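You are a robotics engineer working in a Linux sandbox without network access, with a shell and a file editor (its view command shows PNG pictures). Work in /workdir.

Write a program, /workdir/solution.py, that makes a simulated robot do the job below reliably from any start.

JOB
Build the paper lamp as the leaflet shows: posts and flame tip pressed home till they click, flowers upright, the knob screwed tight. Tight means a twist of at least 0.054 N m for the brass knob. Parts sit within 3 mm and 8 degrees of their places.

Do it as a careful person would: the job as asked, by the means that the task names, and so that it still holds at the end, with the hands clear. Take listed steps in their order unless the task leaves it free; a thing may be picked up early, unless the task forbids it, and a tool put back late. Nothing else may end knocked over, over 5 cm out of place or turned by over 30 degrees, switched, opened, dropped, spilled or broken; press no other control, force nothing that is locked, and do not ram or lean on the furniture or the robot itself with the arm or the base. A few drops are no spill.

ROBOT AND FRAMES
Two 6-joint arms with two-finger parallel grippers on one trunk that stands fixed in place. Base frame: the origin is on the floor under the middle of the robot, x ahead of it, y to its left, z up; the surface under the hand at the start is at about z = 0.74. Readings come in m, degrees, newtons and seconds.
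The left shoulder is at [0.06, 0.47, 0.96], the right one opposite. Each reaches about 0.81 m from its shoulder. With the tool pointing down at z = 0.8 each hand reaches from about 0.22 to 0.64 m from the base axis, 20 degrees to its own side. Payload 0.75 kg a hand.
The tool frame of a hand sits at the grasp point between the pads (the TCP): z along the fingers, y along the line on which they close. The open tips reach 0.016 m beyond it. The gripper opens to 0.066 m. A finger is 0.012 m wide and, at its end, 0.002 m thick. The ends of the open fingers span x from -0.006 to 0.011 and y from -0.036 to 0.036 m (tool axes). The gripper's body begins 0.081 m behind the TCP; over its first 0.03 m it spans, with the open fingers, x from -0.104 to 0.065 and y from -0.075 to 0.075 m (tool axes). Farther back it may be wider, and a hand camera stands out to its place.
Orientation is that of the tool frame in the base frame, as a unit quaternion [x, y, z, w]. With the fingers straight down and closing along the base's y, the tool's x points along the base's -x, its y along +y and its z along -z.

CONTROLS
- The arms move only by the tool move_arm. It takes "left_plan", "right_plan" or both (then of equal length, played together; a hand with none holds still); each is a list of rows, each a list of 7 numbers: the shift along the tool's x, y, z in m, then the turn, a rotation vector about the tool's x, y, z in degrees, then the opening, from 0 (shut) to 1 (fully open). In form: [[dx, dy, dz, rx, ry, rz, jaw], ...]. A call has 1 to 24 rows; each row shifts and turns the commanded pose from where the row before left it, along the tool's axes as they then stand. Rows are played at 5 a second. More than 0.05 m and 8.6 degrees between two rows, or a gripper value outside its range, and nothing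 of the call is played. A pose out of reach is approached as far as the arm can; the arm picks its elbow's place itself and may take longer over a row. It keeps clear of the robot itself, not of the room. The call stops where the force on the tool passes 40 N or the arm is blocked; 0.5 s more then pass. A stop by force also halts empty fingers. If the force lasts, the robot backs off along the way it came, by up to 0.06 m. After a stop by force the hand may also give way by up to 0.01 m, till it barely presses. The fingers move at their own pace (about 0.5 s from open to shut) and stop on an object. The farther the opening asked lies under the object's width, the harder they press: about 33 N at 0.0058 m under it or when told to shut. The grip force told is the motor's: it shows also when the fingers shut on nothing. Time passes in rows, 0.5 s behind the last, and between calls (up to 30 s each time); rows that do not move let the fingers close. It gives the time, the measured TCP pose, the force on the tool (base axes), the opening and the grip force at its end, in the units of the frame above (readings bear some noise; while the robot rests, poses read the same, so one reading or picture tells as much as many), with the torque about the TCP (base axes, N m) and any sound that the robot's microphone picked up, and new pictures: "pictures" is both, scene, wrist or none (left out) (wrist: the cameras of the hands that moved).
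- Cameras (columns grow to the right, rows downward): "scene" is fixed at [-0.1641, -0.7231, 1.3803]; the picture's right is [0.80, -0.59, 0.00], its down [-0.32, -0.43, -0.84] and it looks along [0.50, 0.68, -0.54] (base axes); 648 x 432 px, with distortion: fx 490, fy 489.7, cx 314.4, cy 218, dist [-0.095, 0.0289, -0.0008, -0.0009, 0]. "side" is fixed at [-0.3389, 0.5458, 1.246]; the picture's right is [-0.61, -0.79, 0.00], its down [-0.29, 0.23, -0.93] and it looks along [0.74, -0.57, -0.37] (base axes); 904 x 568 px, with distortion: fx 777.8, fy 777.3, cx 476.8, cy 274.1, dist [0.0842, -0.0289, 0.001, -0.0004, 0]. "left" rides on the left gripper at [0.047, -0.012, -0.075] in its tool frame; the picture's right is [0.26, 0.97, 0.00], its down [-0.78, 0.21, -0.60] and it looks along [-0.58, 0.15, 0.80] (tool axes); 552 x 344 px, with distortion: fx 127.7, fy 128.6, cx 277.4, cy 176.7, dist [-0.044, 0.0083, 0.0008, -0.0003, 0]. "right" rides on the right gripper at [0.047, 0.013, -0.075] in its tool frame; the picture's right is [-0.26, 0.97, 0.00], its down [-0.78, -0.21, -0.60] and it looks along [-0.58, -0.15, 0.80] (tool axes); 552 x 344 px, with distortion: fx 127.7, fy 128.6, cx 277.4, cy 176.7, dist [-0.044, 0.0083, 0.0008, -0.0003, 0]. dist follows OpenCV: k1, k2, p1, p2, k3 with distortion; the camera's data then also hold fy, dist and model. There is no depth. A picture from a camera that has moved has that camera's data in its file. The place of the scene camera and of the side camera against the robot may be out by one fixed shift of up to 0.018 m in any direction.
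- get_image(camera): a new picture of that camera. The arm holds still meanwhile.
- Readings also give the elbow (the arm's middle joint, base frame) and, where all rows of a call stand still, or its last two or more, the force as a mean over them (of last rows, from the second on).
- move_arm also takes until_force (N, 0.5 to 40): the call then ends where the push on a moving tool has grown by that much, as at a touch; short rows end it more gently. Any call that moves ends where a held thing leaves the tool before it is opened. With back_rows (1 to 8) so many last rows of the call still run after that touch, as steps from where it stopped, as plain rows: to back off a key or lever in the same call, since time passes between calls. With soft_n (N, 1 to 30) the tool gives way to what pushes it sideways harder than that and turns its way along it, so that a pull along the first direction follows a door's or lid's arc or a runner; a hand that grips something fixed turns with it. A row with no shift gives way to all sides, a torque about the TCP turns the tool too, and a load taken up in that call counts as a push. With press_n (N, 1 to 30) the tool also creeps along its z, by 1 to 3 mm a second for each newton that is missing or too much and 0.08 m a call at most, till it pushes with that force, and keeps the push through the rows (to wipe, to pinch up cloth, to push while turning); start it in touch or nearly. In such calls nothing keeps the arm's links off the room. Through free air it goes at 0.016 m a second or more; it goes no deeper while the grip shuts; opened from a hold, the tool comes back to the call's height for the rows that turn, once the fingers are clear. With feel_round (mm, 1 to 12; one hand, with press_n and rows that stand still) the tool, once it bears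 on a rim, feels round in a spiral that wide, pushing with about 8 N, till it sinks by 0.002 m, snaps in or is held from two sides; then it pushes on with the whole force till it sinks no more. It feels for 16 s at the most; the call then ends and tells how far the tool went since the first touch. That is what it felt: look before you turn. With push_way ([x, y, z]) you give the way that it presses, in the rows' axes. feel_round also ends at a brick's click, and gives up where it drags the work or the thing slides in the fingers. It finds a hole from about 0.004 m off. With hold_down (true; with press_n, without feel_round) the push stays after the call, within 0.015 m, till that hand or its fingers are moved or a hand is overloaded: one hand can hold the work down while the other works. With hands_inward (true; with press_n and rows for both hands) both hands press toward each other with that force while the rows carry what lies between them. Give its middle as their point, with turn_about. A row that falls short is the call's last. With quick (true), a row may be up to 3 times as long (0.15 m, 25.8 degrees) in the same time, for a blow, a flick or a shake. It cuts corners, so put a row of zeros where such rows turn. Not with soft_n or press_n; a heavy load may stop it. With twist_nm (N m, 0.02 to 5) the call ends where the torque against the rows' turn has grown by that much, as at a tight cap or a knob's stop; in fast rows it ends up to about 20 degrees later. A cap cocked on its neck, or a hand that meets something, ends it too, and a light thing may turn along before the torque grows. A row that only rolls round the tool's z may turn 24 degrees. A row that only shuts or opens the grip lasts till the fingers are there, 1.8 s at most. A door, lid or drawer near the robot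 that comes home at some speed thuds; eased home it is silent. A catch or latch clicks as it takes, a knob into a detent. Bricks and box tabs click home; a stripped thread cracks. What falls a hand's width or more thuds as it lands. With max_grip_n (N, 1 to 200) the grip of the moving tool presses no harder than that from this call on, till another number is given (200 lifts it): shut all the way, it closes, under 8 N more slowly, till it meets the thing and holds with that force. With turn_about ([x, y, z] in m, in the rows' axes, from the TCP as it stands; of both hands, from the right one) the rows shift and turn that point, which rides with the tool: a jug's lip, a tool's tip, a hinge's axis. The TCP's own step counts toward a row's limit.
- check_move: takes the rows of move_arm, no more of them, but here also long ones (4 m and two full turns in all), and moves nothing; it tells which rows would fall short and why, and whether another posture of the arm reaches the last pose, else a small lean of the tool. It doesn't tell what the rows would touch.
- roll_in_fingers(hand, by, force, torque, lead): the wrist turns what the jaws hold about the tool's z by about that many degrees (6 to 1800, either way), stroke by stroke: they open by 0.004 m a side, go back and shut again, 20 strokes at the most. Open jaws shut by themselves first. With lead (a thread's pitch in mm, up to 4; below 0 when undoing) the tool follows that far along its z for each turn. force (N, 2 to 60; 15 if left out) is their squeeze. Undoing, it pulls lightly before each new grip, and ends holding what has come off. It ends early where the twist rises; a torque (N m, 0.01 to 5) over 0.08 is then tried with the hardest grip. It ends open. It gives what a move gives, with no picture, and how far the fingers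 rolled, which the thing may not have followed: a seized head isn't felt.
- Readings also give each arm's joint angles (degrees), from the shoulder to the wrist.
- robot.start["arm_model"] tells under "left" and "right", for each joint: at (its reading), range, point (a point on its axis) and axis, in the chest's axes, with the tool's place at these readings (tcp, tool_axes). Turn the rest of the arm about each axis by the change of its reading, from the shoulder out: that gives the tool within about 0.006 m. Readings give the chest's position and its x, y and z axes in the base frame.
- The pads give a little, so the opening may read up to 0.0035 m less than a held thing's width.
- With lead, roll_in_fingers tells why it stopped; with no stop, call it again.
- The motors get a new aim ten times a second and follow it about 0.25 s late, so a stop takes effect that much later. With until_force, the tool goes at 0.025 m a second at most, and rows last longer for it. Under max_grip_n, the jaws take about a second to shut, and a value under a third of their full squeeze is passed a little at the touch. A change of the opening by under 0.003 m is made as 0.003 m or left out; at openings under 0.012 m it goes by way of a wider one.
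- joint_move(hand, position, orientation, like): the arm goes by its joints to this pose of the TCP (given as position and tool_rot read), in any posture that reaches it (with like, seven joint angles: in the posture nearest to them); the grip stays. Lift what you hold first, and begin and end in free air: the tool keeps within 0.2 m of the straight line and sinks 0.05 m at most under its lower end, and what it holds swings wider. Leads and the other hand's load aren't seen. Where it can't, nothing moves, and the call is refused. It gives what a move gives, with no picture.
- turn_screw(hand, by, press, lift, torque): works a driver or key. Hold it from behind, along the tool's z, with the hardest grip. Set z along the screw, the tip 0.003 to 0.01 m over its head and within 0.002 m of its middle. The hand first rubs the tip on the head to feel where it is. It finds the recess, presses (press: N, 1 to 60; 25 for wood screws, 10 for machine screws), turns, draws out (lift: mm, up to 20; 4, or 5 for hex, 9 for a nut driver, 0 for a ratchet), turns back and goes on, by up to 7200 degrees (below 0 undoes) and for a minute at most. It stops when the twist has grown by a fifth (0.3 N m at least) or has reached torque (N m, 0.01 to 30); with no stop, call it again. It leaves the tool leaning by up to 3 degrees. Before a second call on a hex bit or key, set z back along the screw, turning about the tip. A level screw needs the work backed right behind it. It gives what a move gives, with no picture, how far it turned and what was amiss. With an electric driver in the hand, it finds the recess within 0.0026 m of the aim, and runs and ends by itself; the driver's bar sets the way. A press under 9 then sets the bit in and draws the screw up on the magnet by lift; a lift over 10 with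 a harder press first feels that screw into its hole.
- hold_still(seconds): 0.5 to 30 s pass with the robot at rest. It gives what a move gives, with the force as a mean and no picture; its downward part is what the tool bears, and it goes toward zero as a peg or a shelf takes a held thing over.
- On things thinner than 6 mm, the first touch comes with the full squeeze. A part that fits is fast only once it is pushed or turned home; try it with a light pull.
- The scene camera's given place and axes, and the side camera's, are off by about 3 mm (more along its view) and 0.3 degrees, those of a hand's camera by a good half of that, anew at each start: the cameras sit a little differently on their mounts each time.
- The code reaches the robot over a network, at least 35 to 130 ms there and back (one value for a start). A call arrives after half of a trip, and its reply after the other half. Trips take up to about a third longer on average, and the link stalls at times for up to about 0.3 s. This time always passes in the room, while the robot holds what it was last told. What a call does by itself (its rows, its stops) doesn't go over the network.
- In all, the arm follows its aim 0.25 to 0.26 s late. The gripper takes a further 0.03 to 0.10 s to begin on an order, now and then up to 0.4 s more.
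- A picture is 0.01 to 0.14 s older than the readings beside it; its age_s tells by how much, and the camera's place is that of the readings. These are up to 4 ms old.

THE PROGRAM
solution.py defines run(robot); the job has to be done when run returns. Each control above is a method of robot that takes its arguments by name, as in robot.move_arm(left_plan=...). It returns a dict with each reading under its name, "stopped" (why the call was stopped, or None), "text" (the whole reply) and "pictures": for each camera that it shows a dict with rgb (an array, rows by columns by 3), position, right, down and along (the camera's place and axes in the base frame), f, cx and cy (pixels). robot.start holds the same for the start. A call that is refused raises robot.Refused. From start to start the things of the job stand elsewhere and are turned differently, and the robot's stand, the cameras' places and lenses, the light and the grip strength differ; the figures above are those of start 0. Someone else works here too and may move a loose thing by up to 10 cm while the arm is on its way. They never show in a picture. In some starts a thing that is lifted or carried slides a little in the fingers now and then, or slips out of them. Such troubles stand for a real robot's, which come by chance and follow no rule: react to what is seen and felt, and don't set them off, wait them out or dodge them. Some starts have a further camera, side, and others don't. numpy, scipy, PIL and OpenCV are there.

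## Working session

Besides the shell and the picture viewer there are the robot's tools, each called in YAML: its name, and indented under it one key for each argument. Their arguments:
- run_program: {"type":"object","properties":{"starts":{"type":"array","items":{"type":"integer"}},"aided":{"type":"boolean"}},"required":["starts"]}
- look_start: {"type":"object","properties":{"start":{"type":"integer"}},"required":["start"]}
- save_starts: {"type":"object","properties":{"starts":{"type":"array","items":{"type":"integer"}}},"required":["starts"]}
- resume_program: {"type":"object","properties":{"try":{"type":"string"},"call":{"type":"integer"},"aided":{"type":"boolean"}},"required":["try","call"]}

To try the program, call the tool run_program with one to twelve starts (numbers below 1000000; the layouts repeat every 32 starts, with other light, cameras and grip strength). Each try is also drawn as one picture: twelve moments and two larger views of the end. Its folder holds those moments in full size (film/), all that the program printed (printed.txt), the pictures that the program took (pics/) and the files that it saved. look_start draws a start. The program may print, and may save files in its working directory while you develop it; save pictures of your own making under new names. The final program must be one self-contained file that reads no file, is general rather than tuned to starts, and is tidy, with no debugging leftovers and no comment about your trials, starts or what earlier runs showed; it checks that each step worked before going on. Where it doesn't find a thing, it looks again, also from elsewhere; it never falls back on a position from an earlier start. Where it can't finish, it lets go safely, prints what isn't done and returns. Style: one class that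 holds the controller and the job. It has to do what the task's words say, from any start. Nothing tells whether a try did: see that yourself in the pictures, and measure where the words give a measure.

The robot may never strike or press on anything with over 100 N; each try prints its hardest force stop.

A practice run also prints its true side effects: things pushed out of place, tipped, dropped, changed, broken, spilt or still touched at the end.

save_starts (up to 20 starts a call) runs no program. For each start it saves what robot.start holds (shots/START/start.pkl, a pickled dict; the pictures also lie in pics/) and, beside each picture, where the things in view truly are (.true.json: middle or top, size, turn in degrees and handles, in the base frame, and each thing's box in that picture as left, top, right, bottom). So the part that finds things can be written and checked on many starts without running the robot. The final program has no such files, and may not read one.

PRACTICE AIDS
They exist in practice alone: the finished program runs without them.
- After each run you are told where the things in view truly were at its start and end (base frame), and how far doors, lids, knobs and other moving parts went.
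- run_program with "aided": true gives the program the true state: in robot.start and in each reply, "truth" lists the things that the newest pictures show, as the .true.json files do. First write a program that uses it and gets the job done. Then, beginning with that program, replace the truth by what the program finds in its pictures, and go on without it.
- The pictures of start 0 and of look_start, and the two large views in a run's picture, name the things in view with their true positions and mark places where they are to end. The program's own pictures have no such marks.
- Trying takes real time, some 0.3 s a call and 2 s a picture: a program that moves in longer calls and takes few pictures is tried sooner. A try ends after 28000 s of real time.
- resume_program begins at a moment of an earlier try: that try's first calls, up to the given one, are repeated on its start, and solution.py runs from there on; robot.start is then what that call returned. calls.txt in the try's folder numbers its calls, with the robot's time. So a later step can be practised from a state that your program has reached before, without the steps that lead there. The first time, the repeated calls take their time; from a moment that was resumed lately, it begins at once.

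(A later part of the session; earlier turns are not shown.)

```bash
cd /workdir && sed -n 880,1290p solution.py
```

```text
         "knob": [pose(Z * 0.164)]}
TRIAL_LIFT = {"flame": 0.002, "knob": 0.003}  # less than takes the candle out of its ring, or the lid off its pegs
PITCH, TIGHT, SCREWING_GRIP = 0.001, 0.054, 14.0
FINISHED = make_shape([prism(0.132, (0, 0.165)), cylinder(0.006, (0, 0.174))])


class Stuck(Exception):
    """A step cannot be done from here."""


class Unreachable(Stuck):
    """The robot would not play a move; nothing of it was sent."""


class LampBuilder:
    """The controller of both arms and the job. All poses are in the board's frame."""

    def __init__(self, robot):
        self.robot, self.reply, self.random = robot, robot.start, np.random.default_rng(0)
        self.left, self.right = self.arms = [self.make_arm(side) for side in ("left", "right")]
        self.take_readings(robot.start)
        for arm in self.arms:
            self.lose_command(arm)
        self.board, self.things, self.lamp, self.twists = make_thing("board", BOARD, np.eye(4)), [], [], []

    def other(self, arm):
        return self.left if arm is self.right else self.right

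    # Calibration: from the motors' readings to the true poses of the camera and the fingers.

    def make_arm(self, side):
        start = self.robot.start
        read = pose(start[side + "_position"], Rotation.from_quat(start[side + "_tool_rot"]).as_matrix())
        mount = inverse(read) @ make_view(start["pictures"][side]).pose
        spread = np.r_[rad([1.5, 1, 1, 3, 2, 1]), [0.003] * 3, rad([0.5] * 3), 0.03, 0.03, 0.005]
        return Record(side=side, mount=mount, eye=mount.copy(), errors=np.zeros(15), covariance=np.diag(spread ** 2),
                      anchor=None, lessons=0, grey=np.full(3, 128.0), masks={}, jaw=1.0, held=None, grip=None,
                      way=HANDLING["candle"])

    @staticmethod
    def model_camera(arm, q):
        tool = chain(arm.side, q + arm.errors[:6])[0]
        return shifted(tool @ pose(arm.errors[6:9], turn(arm.errors[9:12])) @ arm.mount, arm.errors[12:])

    def model_slope(self, arm, q):
        """How the camera moves with each error: joint offsets, the tool's offset, the robot's place."""
        tool, camera = chain(arm.side, q + arm.errors[:6])[0], self.model_camera(arm, q)
        axes, lever = tool[:3, :3], camera[:3, 3] - arm.errors[12:] - tool[:3, 3]
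        slope = np.zeros((6, 15))
        slope[:, :6] = jacobian(arm.side, q + arm.errors[:6], tool[:3, 3] + lever)
        slope[:3, 6:9], slope[:3, 9:12], slope[3:, 9:12] = axes, np.cross(axes.T, lever).T, axes
        slope[:3, 12:] = np.eye(3)
        return slope

    def camera_at(self, arm, q):
        """The model's camera pose, corrected by the last sighting as far as that was near."""
        camera = self.model_camera(arm, q)
        if arm.anchor is None:
            return camera
        return twisted(camera, arm.anchor[1] * np.exp(-(norm(q - arm.anchor[0]) / 0.5) ** 2))

    def tool(self, arm, q=None):
        return self.camera_at(arm, arm.q if q is None else q) @ inverse(arm.eye)

    def solve(self, arm, tool):
        """The joint readings at which the fingers truly have this pose, or None."""
        ideal = tool @ arm.eye @ inverse(pose(arm.errors[6:9], turn(arm.errors[9:12])) @ arm.mount)
        ideal = shifted(ideal, -arm.errors[12:])
        for _ in range(2):
            q = joints_for(arm.side, ideal)
            if q is None:
                return None
            q = q - arm.errors[:6]
            if not ((q > JOINT_LOW) & (q < JOINT_HIGH)).all():
                return None
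            if arm.anchor is None or norm(q - arm.anchor[0]) > 1:
                break
            ideal = twisted(ideal, twist_between(self.tool(arm, q), tool))
        return q

    def learn(self, arm, fit):
        """Adds a true camera pose to the arm's calibration."""
        q, noise = arm.q.copy(), np.linalg.inv(fit.information + np.eye(6))
        slope, miss = self.model_slope(arm, q), twist_between(self.model_camera(arm, q), fit.pose)
        gain = arm.covariance @ slope.T @ np.linalg.inv(slope @ arm.covariance @ slope.T + MODEL_SCATTER + noise)
        arm.errors, arm.lessons = arm.errors + gain @ miss, arm.lessons + 1
        arm.covariance = arm.covariance - gain @ slope @ arm.covariance + np.eye(15) * 4e-9
        miss = twist_between(self.model_camera(arm, q), fit.pose)
        arm.anchor = (q, MODEL_SCATTER @ np.linalg.solve(MODEL_SCATTER + noise, miss))

    def listen(self, reply):
        """Puts a click in a reply down to the part in the hand."""
        if any(line.startswith("heard") and ("snap" in line or "click" in line) for line in reply["text"].splitlines()):
            for arm in self.arms:
                if arm.held is not None and self.gap_round(arm.held, arm.held.pose, self.lamp) < 0.005:
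                    arm.held.clicked = True
        return reply

    def take_readings(self, reply):
        self.reply = reply
        for arm in self.arms:
            read = pose(reply[arm.side + "_position"], Rotation.from_quat(reply[arm.side + "_tool_rot"]).as_matrix())
            arm.q = joints_near(arm.side, rad(np.delete(reply[arm.side + "_joint angles"], 2)), read, (1e4, 1e3))
            arm.width = reply[arm.side + "_width"]
            self.carry_along(arm)
        self.listen(reply)

    def carry_along(self, arm):
        if arm.held is not None:
            arm.held.pose = self.tool(arm) @ arm.grip

    # Motion: joint paths with the friction's dead band added, sent as rows.

    @staticmethod
    def lose_command(arm):
        """The robot has set the commanded pose itself: it lies somewhere near the readings."""
        arm.aim = arm.q + dead_band(arm.side, arm.q)[0]
        slope = jacobian(arm.side, arm.q, SHOULDER[arm.side])
        arm.doubt = slope @ slope.T * rad(1.0) ** 2 + np.eye(6) * 1e-5

    @staticmethod
    def track_command(arm, way, moved):
        """Corrects the commanded pose as it is kept here, from where a free move came to rest."""
        middle, half = dead_band(arm.side, arm.q)
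        miss = arm.q + middle + way * moved * half - arm.aim
        slope = np.linalg.pinv(jacobian(arm.side, arm.q, SHOULDER[arm.side]))
        at_tool = np.linalg.pinv(jacobian(arm.side, arm.q))
        noise = at_tool @ MODEL_SCATTER @ at_tool.T + np.diag(np.where(moved, rad(0.06), 3 * half) ** 2)
        arm.doubt = arm.doubt + np.diag([3e-8] * 3 + [1e-7] * 3)
        if miss @ np.linalg.solve(slope @ arm.doubt @ slope.T + noise, miss) > 40:
            arm.doubt = arm.doubt + np.diag([4e-6] * 3 + [2e-5] * 3)
        gain = arm.doubt @ slope.T @ np.linalg.inv(slope @ arm.doubt @ slope.T + noise)
        arm.aim, arm.doubt = arm.aim + slope @ gain @ miss, arm.doubt - gain @ slope @ arm.doubt

    def send(self, arm, aims, opening=None, **options):
        """Plays commanded joint angles, at least a row for each."""
        arm.jaw = arm.jaw if opening is None else float(np.clip(opening / FULL_OPENING, 0, 1))
        rows, last, path = [], chain(arm.side, arm.aim)[0], []
        for begin, end in zip([arm.aim, *aims], aims):
            rates = np.array([jacobian(arm.side, q) @ (end - begin) for q in np.linspace(begin, end, 4)])
            count = int(max(norm(rates[:, :3], axis=1).max() / 0.044, deg(norm(rates[:, 3:], axis=1).max()) / 7.6)) + 1
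            for q in np.linspace(begin, end, count + 1)[1:]:
                here = chain(arm.side, q)[0]
                step, last = twist_between(np.eye(4), inverse(last) @ here), here
                rows.append([*map(float, step[:3]), *map(float, deg(step[3:])), arm.jaw])
                path.append(q)
        for first in range(0, len(rows), 24):
            plan = {arm.side + "_plan": rows[first:first + 24]}
            if len(rows) > 5 and "fall short" in self.robot.check_move(**plan)["text"]:
                raise Unreachable("the %s arm would fall short" % arm.side)
            self.take_readings(self.robot.move_arm(**plan, **options))
            arm.aim = path[first:first + 24][-1]
            if self.reply["stopped"] or "out of reach" in self.reply["text"]:
                self.lose_command(arm)
                raise Stuck("the %s arm stopped: %s" % (arm.side, self.reply["stopped"] or "out of reach"))
            if self.emptied(arm):
                raise Stuck("the %s has slipped out of the fingers" % arm.held.name)

    @staticmethod
    def emptied(arm):
        return arm.held is not None and arm.width < 0.4 * arm.gauge

    def follow(self, arm, path, opening=None, push=None, free=True, **options):
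        """Moves through joint readings, leading each joint by its friction; push adds a force (N) at the TCP."""
        aims, last, way, travel = [], arm.q, np.zeros(6), np.zeros(6)
        for q in path:
            moving = np.abs(q - last) > rad(0.05)
            travel = np.where(moving, np.where(np.sign(q - last) == way, travel, 0) + np.abs(q - last), travel)
            way, last = np.where(moving, np.sign(q - last), way), np.where(moving, q, last)
            middle, half = dead_band(arm.side, q)
            aims.append(q + middle + way * half)
            if push is not None:
                torque = jacobian(arm.side, q)[:3].T @ push
                aims[-1] += torque / STIFFNESS + (way == 0) * np.clip(torque / STIFFNESS, -half, half)
        self.send(arm, aims, opening, **options)
        if free and push is None:
            self.track_command(arm, way, travel > rad(0.3))

    def creep(self, arm, tools, free=True):
        """Follows near tool poses closely: each joint first backs up, so that its friction lies on a known side."""
        path = self.through(arm, tools)
        way, (middle, half) = np.where(path[-1] < path[0], -1, 1), dead_band(arm.side, path[0])
        self.send(arm, [path[0] + middle - way * (half + rad(0.25))] * 3 + [q + middle + way * half for q in path])
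        if free:
            self.track_command(arm, way, np.full(6, True))

    def through(self, arm, tools):
        path = [self.solve(arm, tool) for tool in tools]
        if any(q is None for q in path):
            raise Stuck("a pose is out of reach")
        return path

    def easy_path(self, arm, tools):
        """Joint readings for all of these tool poses, or None where one is at the end of the arm's reach."""
        path = []
        for tool in tools:
            path.append(self.solve(arm, tool))
            if path[-1] is None or self.comfort(path[-1]) < 2:
                return None
        return path

    def line(self, arm, goal, step=0.02):
        """Joint readings along the straight line to a tool pose."""
        start = self.tool(arm)
        twist = twist_between(start, goal)
        count = int(max(norm(twist[:3]), norm(twist[3:]) * 0.2) / step) + 1
        return self.through(arm, [twisted(start, twist * k / count) for k in range(1, count + 1)])

    def glide(self, arm, goal, step=0.02, **options):
        self.follow(arm, self.line(arm, goal, step), **options)

    def settle(self, arm, goal, tolerance=0.001, tries=4, point=(0, 0, 0)):
        """Moves until the readings put a point of the tool frame within the tolerance of its goal."""
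        for _ in range(tries):
            if norm(apply(self.tool(arm), point) - apply(goal, point)) < tolerance:
                return
            self.glide(arm, goal)

    def set_opening(self, arm, opening, **options):
        self.send(arm, [arm.aim], opening, **options)

    # Keeping clear of things.

    def spheres(self, arm, q, opening, loaded=True):
        tool, origins = self.tool(arm, q), chain(arm.side, q + arm.errors[:6])[2] + arm.errors[12:]
        local = hand_spheres(round(opening, 3))
        if loaded and arm.held is not None:
            points = arm.held.shape.skin
            local = np.vstack([local, np.c_[apply(arm.grip, points), np.zeros(len(points))]])
        forearm = np.c_[np.linspace(origins[2], origins[3], 7), np.full(7, 0.04)]
        return np.vstack([np.c_[apply(tool, local[:, :3]), local[:, 3]], forearm])

    def clearance(self, arm, path, opening=None, ignore=(), alone=False, beside=None):
        """For each joint reading of a path, the gap between the arm with its load and all else (the other arm: beside)."""
        opening = max(arm.width, arm.jaw * FULL_OPENING) if opening is None else opening
        loaded = not any(arm.held is skipped for skipped in ignore)
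        balls = np.array([self.spheres(arm, q, opening, loaded) for q in path])
        own = balls[..., :3] - arm.errors[12:]
        upper = np.array([chain(arm.side, q)[2][2] for q in path])[:, None] - SHOULDER[arm.side]
        along = np.clip(((own - SHOULDER[arm.side]) * upper).sum(-1) / UPPER_ARM ** 2, 0, 1)
        gaps = norm(own - SHOULDER[arm.side] - along[..., None] * upper, axis=-1) - 0.06
        gaps[:, -7:] = 1
        gaps = np.minimum.reduce([gaps, distance(ROOM, balls[..., :3]), distance(TRUNK, own),
                                  distance(PEDESTAL, own - SHOULDER[arm.side])])
        for thing in (self.board, *self.things):
            if thing.pose is not None and not any(thing is skipped for skipped in (arm.held, *ignore)):
                gaps = np.minimum(gaps, distance(thing.shape, apply(inverse(thing.pose), balls[..., :3])))
        if not alone:
            other = self.other(arm)
            theirs = self.spheres(other, other.q if beside is None else beside, other.width)
            apart = cdist(balls[..., :3].reshape(-1, 3), theirs[:, :3]) - theirs[:, 3]
            gaps = np.minimum(gaps, apart.min(1).reshape(gaps.shape))
        return (gaps - balls[..., 3]).min(1)

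    @staticmethod
    def comfort(q):
        """How far, in degrees, a posture is from a straight elbow, a straight wrist and the joints' ends."""
        return deg(min(q[2] - rad(25), q[4] - rad(12), rad(158) - q[2], *(JOINT_HIGH - q), *(q - JOINT_LOW)[[0, 1, 3, 5]]))

    def travel(self, arm, goal, margin=0.02):
        """Goes to joint readings by the shortest found way that keeps clear of things."""
        ends = np.array([self.tool(arm, q)[:3, 3] for q in (arm.q, goal)])
        end_gaps = self.clearance(arm, [arm.q, goal])

        def passable(begin, end):
            path = np.linspace(begin, end, int(np.abs(end - begin) @ [0.6, 0.6, 0.5, 0.2, 0.25, 0.15] / 0.025) + 2)
            away = cdist([self.tool(arm, q)[:3, 3] for q in path], ends)
            need = np.minimum(margin, (np.minimum(0.7 * end_gaps, end_gaps - 0.002) + 0.15 * away).min(1))
            return all((self.clearance(arm, path[k::3]) > need[k::3]).all() for k in range(min(3, len(path))))

        def routes():
            """Ways through postures that are tried out from both ends, mostly backward and upward."""
            if passable(arm.q, goal):
                yield [arm.q, goal]
            trees = [[[arm.q]], [[goal]]]
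            for attempt in range(400):
                mine, theirs = trees[attempt % 2], trees[1 - attempt % 2]
                route = mine[self.random.integers(len(mine)) if self.random.random() < attempt / 60 else 0]
                back, up = self.random.uniform(0.2, 1, 2) * [0.06, 0.15] * min(1.3, 0.4 + attempt / 15)
                via = self.solve(arm, shifted(self.tool(arm, route[-1]) @ pose(-Z * back), Z * up))
                if via is None or self.comfort(via) < 3 or (attempt > 10 and self.random.random() < 0.5):
                    via = route[-1] + (theirs[0][0] - route[-1]) * self.random.uniform(0, attempt / 400, 6)
                    via += self.random.normal(size=6) * min(attempt, 40) * 0.005 - np.array([0, 3, 1.5, 0, 0, 0]) * up
                if self.comfort(via) > 3 and passable(route[-1], via):
                    mine.append([*route, via])
                    for rest in sorted(theirs, key=lambda each: norm(each[-1] - via))[:3]:
                        if passable(via, rest[-1]):
                            yield (mine[-1] + rest[::-1])[::1 - 2 * (attempt % 2)]

        for stops in itertools.islice(routes(), 12):
            ease = goal + (stops[-2] - goal) * min(0.5, rad(2) / max(np.abs(stops[-2] - goal).max(), 1e-9))
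            with contextlib.suppress(Unreachable):
                return self.follow(arm, [*stops[1:-1], ease, goal])
        raise Stuck("there is no free way for the %s arm" % arm.side)

    def park(self, arm):
        q = joints_for(arm.side, tool_pose([0.24, -0.42 * MIRROR[arm.side], 1.06]))
        if np.abs(q - arm.q).max() > rad(5):
            self.travel(arm, q)

    # Looking.

    def snap(self, arm):
        """A picture of the hand's camera, with the pose that the calibration gives it."""
        view = make_view(self.listen(self.robot.get_image(camera=arm.side))["pictures"][arm.side])
        arm.q = joints_near(arm.side, arm.q, view.pose @ inverse(arm.mount), (1e4, 1e4))
        opening, other = round(arm.width, 3), self.other(arm)
        if opening not in arm.masks:
            arm.masks[opening] = past_fingers(view, arm.eye, opening)
        view.free, view.pose, view.grey, view.opening = arm.masks[opening], self.camera_at(arm, arm.q), arm.grey, arm.width
        view.blockers = [self.board, make_thing("hand", hand_shape(other.width), self.tool(other), 0.002)]
        return view

    def look(self, arm):
        """A picture whose pose is put right on the mat's grid, which also calibrates the arm."""
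        view = self.snap(arm)
        marks, slope = grid_marks(view), self.model_slope(arm, arm.q)
        if arm.anchor is None:
            fit = self.search_grid(arm, view, marks, 11)
        else:
            cover = [make_thing(thing.name, thing.shape, thing.pose, 0.002) for thing in self.things if thing.pose is not None]
            bare = unblocked(view, at_height(view.pose, marks.ray, MAT_Z + 0.0025), view.blockers + cover)
            marks = Record(**{key: column[bare] for key, column in vars(marks).items()})
            weight = np.linalg.inv(slope @ arm.covariance @ slope.T + 2 * MODEL_SCATTER)
            fit = fit_grid(marks, view.pose, (view.pose, weight))
            if fit.share < 0.65:
                far = self.search_grid(arm, view, marks, 3)
                fit = far if far.share > 0.7 and far.hits > 1.3 * fit.hits + 150 else fit
        if fit.hits > 100 and (arm.lessons < 7 or norm(twist_between(view.pose, fit.pose) * [1, 1, 1, 0.2, 0.2, 0.1]) > 0.005):
            fit = self.right_cell(arm, view, marks, fit)
        view.sure = fit.hits > 100 and fit.share > 0.6
        if view.sure:
            self.learn(arm, fit)
            view.pose = self.camera_at(arm, arm.q)
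            cells = np.floor((fit.points[:, :2] - MAT_MIDDLE) / GRID)
            cells, counts = np.unique(cells, axis=0, return_counts=True)
            middles = (cells[counts > 3] + 0.5) * GRID + MAT_MIDDLE
            if len(middles) > 15:
                middles = project(view, np.c_[middles, np.full(len(middles), MAT_Z)])
                view.grey = arm.grey = np.median(sample(view.soft, middles), axis=0)
        self.carry_along(arm)
        view.blockers += [copy_at(thing, thing.pose) for thing in self.things if thing.pose is not None]
        return view

    def search_grid(self, arm, view, marks, span):
        """Finds the grid from far off."""
        fits = [fit_grid(marks, guess) for guess in grid_guesses(marks, view.pose, self.tool(arm)[:3, 3], span)]
        return max(fits, key=lambda each: each.hits, default=Record(hits=0, share=0.0))

    def right_cell(self, arm, view, marks, fit):
        """A grid fit may be off by whole cells: the edges of what stands on the mat tell which cell is which."""
        steps = (0, 1, -1) if arm.lessons else (0, 1, -1, 2, -2, 3, -3)
        cameras = [shifted(fit.pose, GRID * np.array([i, j, 0])) for i in steps for j in steps]
        known = [self.board] + [thing for thing in self.things if thing.pose is not None and thing is not arm.held]
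        evidence = np.array([edge_evidence(view, camera, known) for camera in cameras])
        if evidence.max() > (1.5 * evidence[0] + 15 if arm.lessons else evidence[0]):
            return fit_grid(marks, cameras[evidence.argmax()])
        return fit

    def viewpoints(self, arm, point, span, shun, across):
        """Joint readings to see a point from about this far: unlike the views to shun, from above or along an axis."""
        found = []
        for azimuth, tilt, farther in itertools.product(range(-120, 121, 20), range(-20, 76, 15), (1.0, 1.25, 1.6, 2.0)):
            axes, sight = tool_pose(point, azimuth, tilt), unit(np.array([-0.26, -0.06 * MIRROR[arm.side], 1.0]))
            way = axes[:3, :3] @ sight
            if across is None and tilt > 60 or across is not None and abs(way @ across) < 0.45:
                continue
            q = self.solve(arm, shifted(axes, -axes[:3, :3] @ (arm.eye[:3, 3] + farther * span * sight)))
            if q is not None and self.comfort(q) > 3:
                alike = sum(max(0.0, 1 - norm(way - unit(point - view.pose[:3, 3])) / 0.6) for view in shun)
                apt = way[2] if across is None else 0.7 * way[2] - abs(way @ across)
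                found.append((2 * (apt + alike + farther) + 0.15 * norm(q - arm.q) - 0.01 * min(self.comfort(q), 25), q))
        tall = [thing for thing in self.things if thing.pose is not None and thing is not arm.held
                and distance(thing.shape, apply(inverse(thing.pose), point)) > 0.004]
        if self.lamp and distance(BASE, apply(inverse(self.lamp[0].pose), point)) < 0.004:
            tall = [thing for thing in tall if not self.built_in(thing)]
        for _, q in sorted(found, key=lambda each: each[0]):
            eye = self.camera_at(arm, q)[:3, 3]
            if self.clearance(arm, [q])[0] > 0.025 and not any(
                    hidden(t.shape, apply(inverse(t.pose), eye), apply(inverse(t.pose), [point]), 0.003)[0] for t in tall):
                yield q

    def inspect(self, arm, point, span, shun=(), across=None):
        """A view of a point from about this far, or None where the arm cannot get one."""
        for q in itertools.islice(self.viewpoints(arm, np.asarray(point, float), span, shun, across), 1):
            self.travel(arm, q)
            return self.look(arm)
        return None

    def find_board(self):
        """Places the board roughly, from the first pictures of all cameras."""
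        shifts = np.array([(-x, -y, 0) for x in np.arange(0.3, 0.7, 0.02) for y in np.arange(-0.3, 0.3, 0.02)])
        likeness = 0.0
        for name, picture in self.robot.start["pictures"].items():
            view = make_view(picture)
            if name in MIRROR:
                view.free = past_fingers(view, getattr(self, name).eye, FULL_OPENING)
            likeness = likeness + board_likeness(view, shifts)
        for arm in self.arms:
            arm.errors[12:] = shifts[likeness.argmax()]

    def calibrate(self, arm, points):
        """Looks over the arm's side of the board; the views also show where the camera sits on the hand."""
        views = []
        for point in points:
            view = self.inspect(arm, [*point, MAT_Z], 0.23 if views else 0.27, views[-1:])
            views += [view] if view and view.sure else []
        if len(views) < 2:
            raise Stuck("the %s hand's camera does not find the craft board" % arm.side)
        own = [Record(**{**vars(view), "pose": arm.eye, "free": np.ones_like(view.free), "blockers": []})
               for view in views]
```

```bash
cd /workdir && sed -n 1290,1670p solution.py
```

```text
               for view in views]
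        fit = fit_edges(own, [make_thing("fingers", finger_edges(arm.width), np.eye(4))], leeway(0.002, 0, 0))
        if fit.quality > 0.5:
            arm.eye, arm.masks = inverse(fit.pose) @ arm.eye, {}
        return views

    # Finding parts.

    def nearest_arm(self, point):
        return min(self.arms, key=lambda arm: self.span(arm, point) + (arm.held is not None))

    @staticmethod
    def span(arm, point):
        return norm((point - SHOULDER[arm.side] - arm.errors[12:])[:2])

    def close_views(self, point, count=2, span=0.13):
        arm, views = self.nearest_arm(point), []
        self.make_room(arm)
        for _ in range(count):
            view = self.inspect(arm, point, span, views)
            views += [view] if view else []
        return views

    def make_room(self, arm):
        if self.other(arm).held is None:
            self.park(self.other(arm))

    @contextlib.contextmanager
    def avoiding(self, ghosts):
        """Keeps the arms clear of further shapes for a while."""
        count = len(self.things)
        self.things += ghosts
        try:
            yield
        finally:
            del self.things[count:]

    def confirm(self, thing, place):
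        """Looks closely at a place where a part may lie; True, and its pose made exact, where it is there."""
        guess, size = copy_at(thing, place), norm(thing.shape.high - thing.shape.low)
        with self.avoiding([guess]):
            views = self.close_views(middle_of(guess), 2 + (kind_of(thing) in PASSING), 0.11 + 0.4 * size)
        fit = fit_standing if kind_of(thing) == "pane" and abs(place[2, 1]) < 0.3 else fit_near
        place = fit(views, guess) if views else None
        if place is not None:
            thing.pose, thing.sure = place, True
        return place is not None

    def search(self, near):
        """Ever more views: round a point, then over the whole board, from near and from farther off."""
        if near is not None:
            yield self.close_views([*near[:2], MAT_Z], 3, 0.2)
        for span, arm in itertools.product((0.2, 0.27), [arm for arm in self.arms if arm.held is None]):
            self.make_room(arm)
            views = []
            for point in SURVEY[arm.side]:
                views += filter(None, [self.inspect(arm, [*point, MAT_Z], span, views[-1:])])
            yield views

    def find(self, thing):
        """Makes sure of where a loose part lies."""
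        if thing.pose is not None and self.confirm(thing, thing.pose):
            return
        for views in self.search(None if thing.pose is None else middle_of(thing)):
            for fit in sightings(views, thing)[:2]:
                if fit.quality * fit.contrast > 0.12 and self.confirm(thing, fit.pose):
                    return
        raise Stuck("the %s is not to be found" % thing.name)

    # Planning how to take and place.

    def stance(self, arm, thing, way, place, grasp, rise, ignore=()):
        """The easiest way for an arm to have this hold on a part at a place, with room to come, go and rise."""
        found = []
        for spin in way.spins:
            tool = place @ spin @ grasp
            path = self.easy_path(arm, [shifted(tool, Z * rise), tool, tool @ pose(-Z * 0.04)])
            if path:
                ease = min(self.comfort(q) for q in path)
                found.append(Record(cost=max(0, 22 - ease) ** 2 / 200 + 0.1 * (abs(path[1][5]) + abs(path[1][3])),
                                    arm=arm, way=way, spin=spin, grasp=grasp, path=path))
        best = None
        for each in sorted(found, key=lambda each: each.cost):
            if best is None or each.cost < best.cost:
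                gap = self.clearance(arm, each.path, way.opening, [thing, *ignore], alone=True).min()
                each.cost += max(0, 0.006 - gap) * 150
                if gap > 0 and (best is None or each.cost < best.cost):
                    best = each
        return best

    def stances(self, thing, way, place, rise, ignore=()):
        """The stances of both arms for each hold, best first."""
        found = []
        for arm, (dislike, grasp) in itertools.product(self.arms, way.holds):
            stance = self.stance(arm, thing, way, place, grasp, rise, ignore)
            if stance:
                stance.cost += dislike / 2
                found.append(stance)
        return sorted(found, key=lambda each: each.cost)

    @staticmethod
    def best(choices, thing):
        if not choices:
            raise Stuck("the %s is out of reach" % thing.name)
        return choices[0]

    @staticmethod
    def pair(takes, places):
        """The best stances in which one arm both takes a part and places it, or None."""
        pairs = [Record(cost=take.cost + place.cost, take=take, place=place) for take in takes for place in places
                 if take.arm is place.arm and take.grasp is place.grasp]
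        return min(pairs, key=lambda each: each.cost, default=None)

    def at_seat(self, thing, seat):
        way = HANDLING[kind_of(thing)]
        return self.stances(thing, way, shifted(self.lamp[0].pose @ seat, Z * way.free), way.rim + 0.02 - way.free)

    def at_rest(self, thing, ways=HANDLING):
        way = ways.get(kind_of(thing))
        return self.stances(thing, way, thing.pose, way.lift) if way else []

    def route(self, thing, seat):
        """The best way to bring a part to its seat, with one hand or from hand to hand, or None."""
        places = self.at_seat(thing, seat)
        routes = [self.pair(self.at_rest(thing), places)]
        for take in self.at_rest(thing, PASSING):
            routes += [Record(cost=take.cost + place.cost + (4 if place.arm is take.arm else 0.7), take=take, place=place)
                       for place in places]
        return min(filter(None, routes), key=lambda each: each.cost, default=None)

    @staticmethod
    def gap_round(thing, place, others):
        """The gap that a part at this place would leave to the others."""
        points = apply(place, thing.shape.skin)
        return min(distance(other.shape, apply(inverse(other.pose), points)).min()
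                   for other in others if other.pose is not None and other is not thing)

    def free_places(self, thing, rests=None):
        """Poses in which a part can be put down on the mat, clear of all else, the nearest first."""
        spots = [np.array([x, y]) for x in (-0.115, -0.065, -0.005) for y in np.arange(-0.39, 0.4, 0.06)]
        for spot in sorted(spots, key=lambda spot: norm(spot - middle_of(thing)[:2])):
            for rest in rests or LOOKS[kind_of(thing)].steady:
                place = resting(thing.shape, rest, spot)
                if self.gap_round(thing, place, [self.board, *self.things]) > 0.02:
                    yield place

    def takes(self, thing):
        return self.at_rest(thing)[:4] + self.at_rest(thing, ENDWISE)

    def stopover(self, thing, takes, places):
        """A way to take a part to a free place, or None; if possible one that leads on to one of the placing stances."""
        def there(stances):
            return list(filter(None, (self.stance(each.arm, thing, each.way, place, each.grasp, each.way.lift)
                                      for each in stances)))

        best = None
        for count, place in enumerate(self.free_places(thing) if takes and places else []):
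            second = self.pair(there(places[:3]), places)
            onward = second.cost if second else 10 + 30 * self.span(places[0].arm, place[:3, 3])
            first = self.pair(takes, there(takes)) if best is None or onward < best.total else None
            if first and (best is None or onward + first.place.cost < best.total):
                best = Record(**vars(first), goal=place, onward=onward, total=onward + first.place.cost)
            if best and best.total < 1.3 + 0.006 * count:
                break
        return best

    # Taking and letting go.

    def take(self, thing, stance, *play):
        """Grips a part, after a last look at it from just above."""
        arm, way = stance.arm, stance.way
        arm.way = way
        self.set_opening(arm, way.opening)
        self.travel(arm, stance.path[2])
        view, fast = self.look(arm), self.built_in(thing)
        if fast:
            self.see_lamp([view])
        fit = fit_edges([view], [thing], *(play or play_of(thing)))
        thing.sure = False
        if fit.quality > 0.45:
            thing.pose = fit.pose
        elif not fast:
            raise Stuck("the %s is not where it was" % thing.name)
        tool = thing.pose @ stance.spin @ stance.grasp
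        self.glide(arm, tool @ pose(-Z * 0.015))
        self.glide(arm, tool, 0.008)
        self.settle(arm, tool, 0.0015, 3, (0, 0, 0.012))
        self.set_opening(arm, 0.0)
        if not way.width - 0.0045 < arm.width < way.width + 0.003 or arm.width < 0.0004:
            self.let_go(arm)
            raise Stuck("the fingers did not get hold of the %s" % thing.name)
        thing.pose = thing.pose @ stance.spin
        grip = inverse(self.tool(arm)) @ thing.pose
        grip[1, 3] -= apply(grip, apply(stance.grasp, (0.004, 0, 0.012)))[1]
        arm.held, arm.grip, arm.taken, arm.source, arm.gauge, arm.awry = thing, grip, grip, thing.pose, arm.width, False
        self.expect_load(arm)

    @staticmethod
    def expect_load(arm):
        slope = jacobian(arm.side, arm.q, SHOULDER[arm.side]) @ (jacobian(arm.side, arm.q)[2] / STIFFNESS)
        arm.doubt = arm.doubt + np.outer(slope, slope) * 0.5 ** 2

    def rise(self, arm, height):
        self.glide(arm, shifted(self.tool(arm), Z * height), 0.012)

    def relax(self, arm):
        self.follow(arm, [arm.q], free=False)

    def inch_up(self, arm, height):
        """Raises the hand by a few millimetres, by the shoulder alone, whose friction is overcome in small steps."""
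        goal = self.tool(arm)[2, 3] + height
        self.relax(arm)
        for _ in range(25):
            if self.tool(arm)[2, 3] > goal:
                return
            self.send(arm, [arm.aim - rad([0, 0.13, 0, 0, 0, 0])])

    def let_go(self, arm):
        """Opens the fingers and draws them back as far as the arm reaches."""
        self.relax(arm)
        arm.held = None
        self.set_opening(arm, arm.way.opening, max_grip_n=200)
        self.expect_load(arm)
        path = (self.solve(arm, self.tool(arm) @ pose(-Z * back)) for back in (0.01, 0.02, 0.03, 0.04))
        self.follow(arm, list(itertools.takewhile(lambda q: q is not None, path)))

    def see_slide(self, arm, view):
        """Measures how far the held part has slid and swung between the pads, in a view of the other hand's camera."""
        tool, fits = self.tool(arm), []
        pads, freedom = apply(tool, PADS), leeway((0.003, 0, 0.003), (0, 3), 0, tool[:3, :3])
        for swing in (0, 10, -10, 20, -20, 30, -30, 40, -40):
            guess = tool @ pose(PADS, turn(Y * rad(swing))) @ pose(-PADS) @ arm.taken
            fits.append(fit_edges([view], [copy_at(arm.held, guess)], freedom, pads))
            if fits[-1].quality > 0.8:
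                break
        best = max(fits, key=lambda fit: fit.quality * fit.count)
        if best.quality > 0.62 and abs(unit(view.pose[:3, 3] - middle_of(arm.held)) @ tool[:3, 1]) > 0.4:
            arm.taken = inverse(tool) @ best.pose

    def see_grip(self, arm, views):
        """Measures how the held part sits in the fingers: as it was taken, unless it has clearly slid."""
        thing, tool = arm.held, self.tool(arm)
        thing.pose, pads = tool @ arm.taken, apply(tool, PADS)
        slack = len(views)
        near = fit_edges(views, [thing], slack * leeway((0.0004, 0.0003, 0.0004), (0.4, 0.6), 0.4, tool[:3, :3]), pads)
        wide = near if near.quality > 0.75 else fit_edges(
            views, [thing], leeway((0.003, 0.0005, 0.003), (1, 4), 1, tool[:3, :3]), pads)
        slid = wide.quality > max(0.5, near.quality + 0.22)
        fit = wide if slid else near
        arm.grip = inverse(tool) @ fit.pose if fit.quality > 0.35 else arm.taken
        arm.taken = arm.grip if slid or len(views) > 1 else arm.taken
        self.carry_along(arm)
        return fit

    def lift_clear(self, arm):
        for _ in range(8):
            if self.clearance(arm, [arm.q])[0] < 0.008:
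                self.rise(arm, 0.02)

    def pick_up(self, thing, stance):
        self.make_room(stance.arm)
        self.take(thing, stance)
        self.rise(stance.arm, stance.way.lift)
        if self.gap_round(thing, thing.pose, self.lamp) < 0.003:
            self.lift_clear(stance.arm)
        self.see_grip(stance.arm, [self.look(stance.arm)])

    def show(self, giver):
        """Holds a part upright in front of the robot, where the other hand's camera sees how it sits in the fingers."""
        thing, taker = giver.held, self.other(giver)
        meeting = pose(giver.errors[12:] + [0.27, 0, 0.94], turn(Z * MIRROR[giver.side] * np.pi / 2))
        self.park(taker)
        self.travel(giver, self.through(giver, [meeting @ inverse(giver.grip)])[0])
        views = [self.look(giver)]
        self.set_opening(taker, FULL_OPENING)
        views += filter(None, [self.inspect(taker, apply(thing.pose, Z * 0.09), 0.15, (), thing.pose[:3, 1])])
        if len(views) > 1:
            self.see_slide(giver, views[1])
        self.see_grip(giver, views)

    def hand_over(self, giver, choices):
        """The other hand takes the part from the far side, with the first of these ways and holds that has room."""
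        thing, taker, spin = giver.held, self.other(giver), pose((0, 0, 0), turn(Z * np.pi))
        self.show(giver)
        stances, giver.held = [], None
        try:
            for way, grasp in choices:
                path = [self.solve(taker, thing.pose @ spin @ grasp @ pose(-Z * back)) for back in (0, 0.02, 0.04)]
                if all(q is not None for q in path) and self.clearance(taker, path, way.opening, [thing]).min() > 0.002:
                    stances.append(Record(arm=taker, way=way, spin=spin, grasp=grasp, path=path))
            freedom = leeway((0.0007, 0.003, 0.0007), (1, 0.3), 1, thing.pose[:3, :3])
            self.take(thing, self.best(stances, thing), freedom, apply(self.tool(giver), PADS))
        finally:
            giver.held = None if taker.held else thing
        self.let_go(giver)
        self.park(giver)
        self.see_grip(taker, [self.look(taker)])

    def relay(self, thing, route):
        """Moves a part to another place on the mat."""
        self.pick_up(thing, route.take)
        self.put_down(route.take.arm, route.goal @ route.place.spin)
        self.find(thing)

    def ways_out(self, thing):
        """Straight slides that take a part past all else to where it can be gripped, the shortest first."""
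        others = [self.board, *self.things]
        for length, angle in itertools.product((0.04, 0.08, 0.12), rad(np.arange(0, 360, 15))):
            move = length * np.array([np.cos(angle), np.sin(angle), 0])
            gaps = [self.gap_round(thing, shifted(thing.pose, move * part), others) for part in np.linspace(0, 1, 9)]
            on_mat = (np.abs(middle_of(thing)[:2] + move[:2] - MAT_MIDDLE) < MAT_HALF - 0.02).all()
            if on_mat and min(gaps) > min(gaps[0], 0.003) - 0.001 and gaps[-1] > 0.02:
                yield move

    def raking(self, thing, move):
        """The easiest way to draw a part along a move, or None: the shut fingertips behind it, else a fork on its far end."""
        way, found = unit(move), []
        extent = ((middle_of(thing) - apply(thing.pose, thing.shape.skin)) @ way).max()
        spots = [(0.008, 0.004, 0.0), (0.024, 0.004, 0.0), (0.014, 0.009, 0.0)]
        spots += [(beyond, 0.007, 0.006) for beyond in (0.012, 0.007, 0.002, -0.003, -0.008)]
        for beyond, height, opening in spots:
            tips = np.append((middle_of(thing) - way * (extent + beyond))[:2], MAT_Z + height)
            beside = tips + np.outer([0, 0.002, -0.002, 0.004, -0.004], np.cross(Z, way))
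            tips = beside[np.minimum(distance(BOARD, beside), 0.0125).argmax()]
            for arm, azimuth, tilt, roll in itertools.product(self.arms, range(-90, 91, 6), range(0, 61, 3 if opening else 6),
                                                              (0, -15, 15)):
                tool = tool_pose(tips, azimuth, tilt) @ pose((0, 0, 0), turn(Z * rad(roll))) @ pose([-0.009, 0, -0.016])
                tools = [shifted(tool, (move + way * max(0, beyond)) * part) for part in np.linspace(0, 1, 13)]
                path = self.easy_path(arm, [shifted(tool, Z * 0.025), *tools[::2]])
                if path:
                    gap = min(self.clearance(arm, path[:1 if opening else 2], opening, alone=True).min(),
                              self.clearance(arm, path, opening, [thing], alone=True).min())
                    if gap > 0:
                        cost = (tilt + abs(roll)) / 200 - 200 * min(gap, 0.003)
                        found.append(Record(cost=cost, arm=arm, start=path[0], tools=tools, opening=opening))
            if found:
                return min(found, key=lambda each: each.cost)
        return None

    def rake(self, thing):
        """Draws a part out of a spot where no fingers fit round it; where they bear on it, they do so lightly."""
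        moves = ((move, self.raking(thing, move)) for move in itertools.islice(self.ways_out(thing), 8))
        move, stroke = self.best(list(itertools.islice((each for each in moves if each[1]), 1)), thing)
        arm, tools = stroke.arm, stroke.tools
        self.make_room(arm)
        self.set_opening(arm, stroke.opening)
        self.travel(arm, stroke.start)
        self.look(arm)
        self.settle(arm, shifted(tools[0], Z * 0.02), 0.0012)
        for tool in tools[:1] * 5 + tools[1:]:
            self.glide(arm, shifted(tool, Z * max(0, self.tool(arm)[2, 3] - tool[2, 3] - 0.004)), 0.003, free=False)
        thing.pose, thing.sure = shifted(thing.pose, move), False
        self.rise(arm, 0.04)
        self.set_opening(arm, FULL_OPENING / 2)
        self.find(thing)

    def put_aside(self, arm):
        """Sets the held part down at the nearest free place that the hand can get to; a pane goes back into the rack."""
        thing = arm.held
        slots = [slot for slot in SLOTS if self.gap_round(thing, slot, self.things) > 0.01]
        for place in [*slots, *self.free_places(thing, [np.eye(3)])] if kind_of(thing) == "pane" else self.free_places(thing):
            stance = self.stance(arm, thing, arm.way, place, inverse(arm.grip), arm.way.lift)
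            if stance:
                return self.put_down(arm, place @ stance.spin)
        raise Stuck("there is no place to put the %s down" % thing.name)

    def put_down(self, arm, place):
        """Sets the held part down gently."""
        self.travel(arm, self.through(arm, [shifted(place, Z * arm.way.lift) @ inverse(arm.grip)])[0])
        self.see_grip(arm, [self.look(arm)])
        self.glide(arm, shifted(place, Z * 0.008) @ inverse(arm.grip), 0.008)
        self.creep(arm, [shifted(place, Z * height) @ inverse(arm.grip) for height in np.linspace(0.008, -0.002, 5)], False)
        self.let_go(arm)

    # Putting parts into the lamp.

    def see_lamp(self, views, shift=0.0015, count=None):
        """Measures where the lamp stands, by all of its parts or by so many of them."""
        def fit(shift):
            return fit_edges(views, self.lamp[:count], leeway((shift, shift, 0.0004), 0.15, 500 * shift))
```

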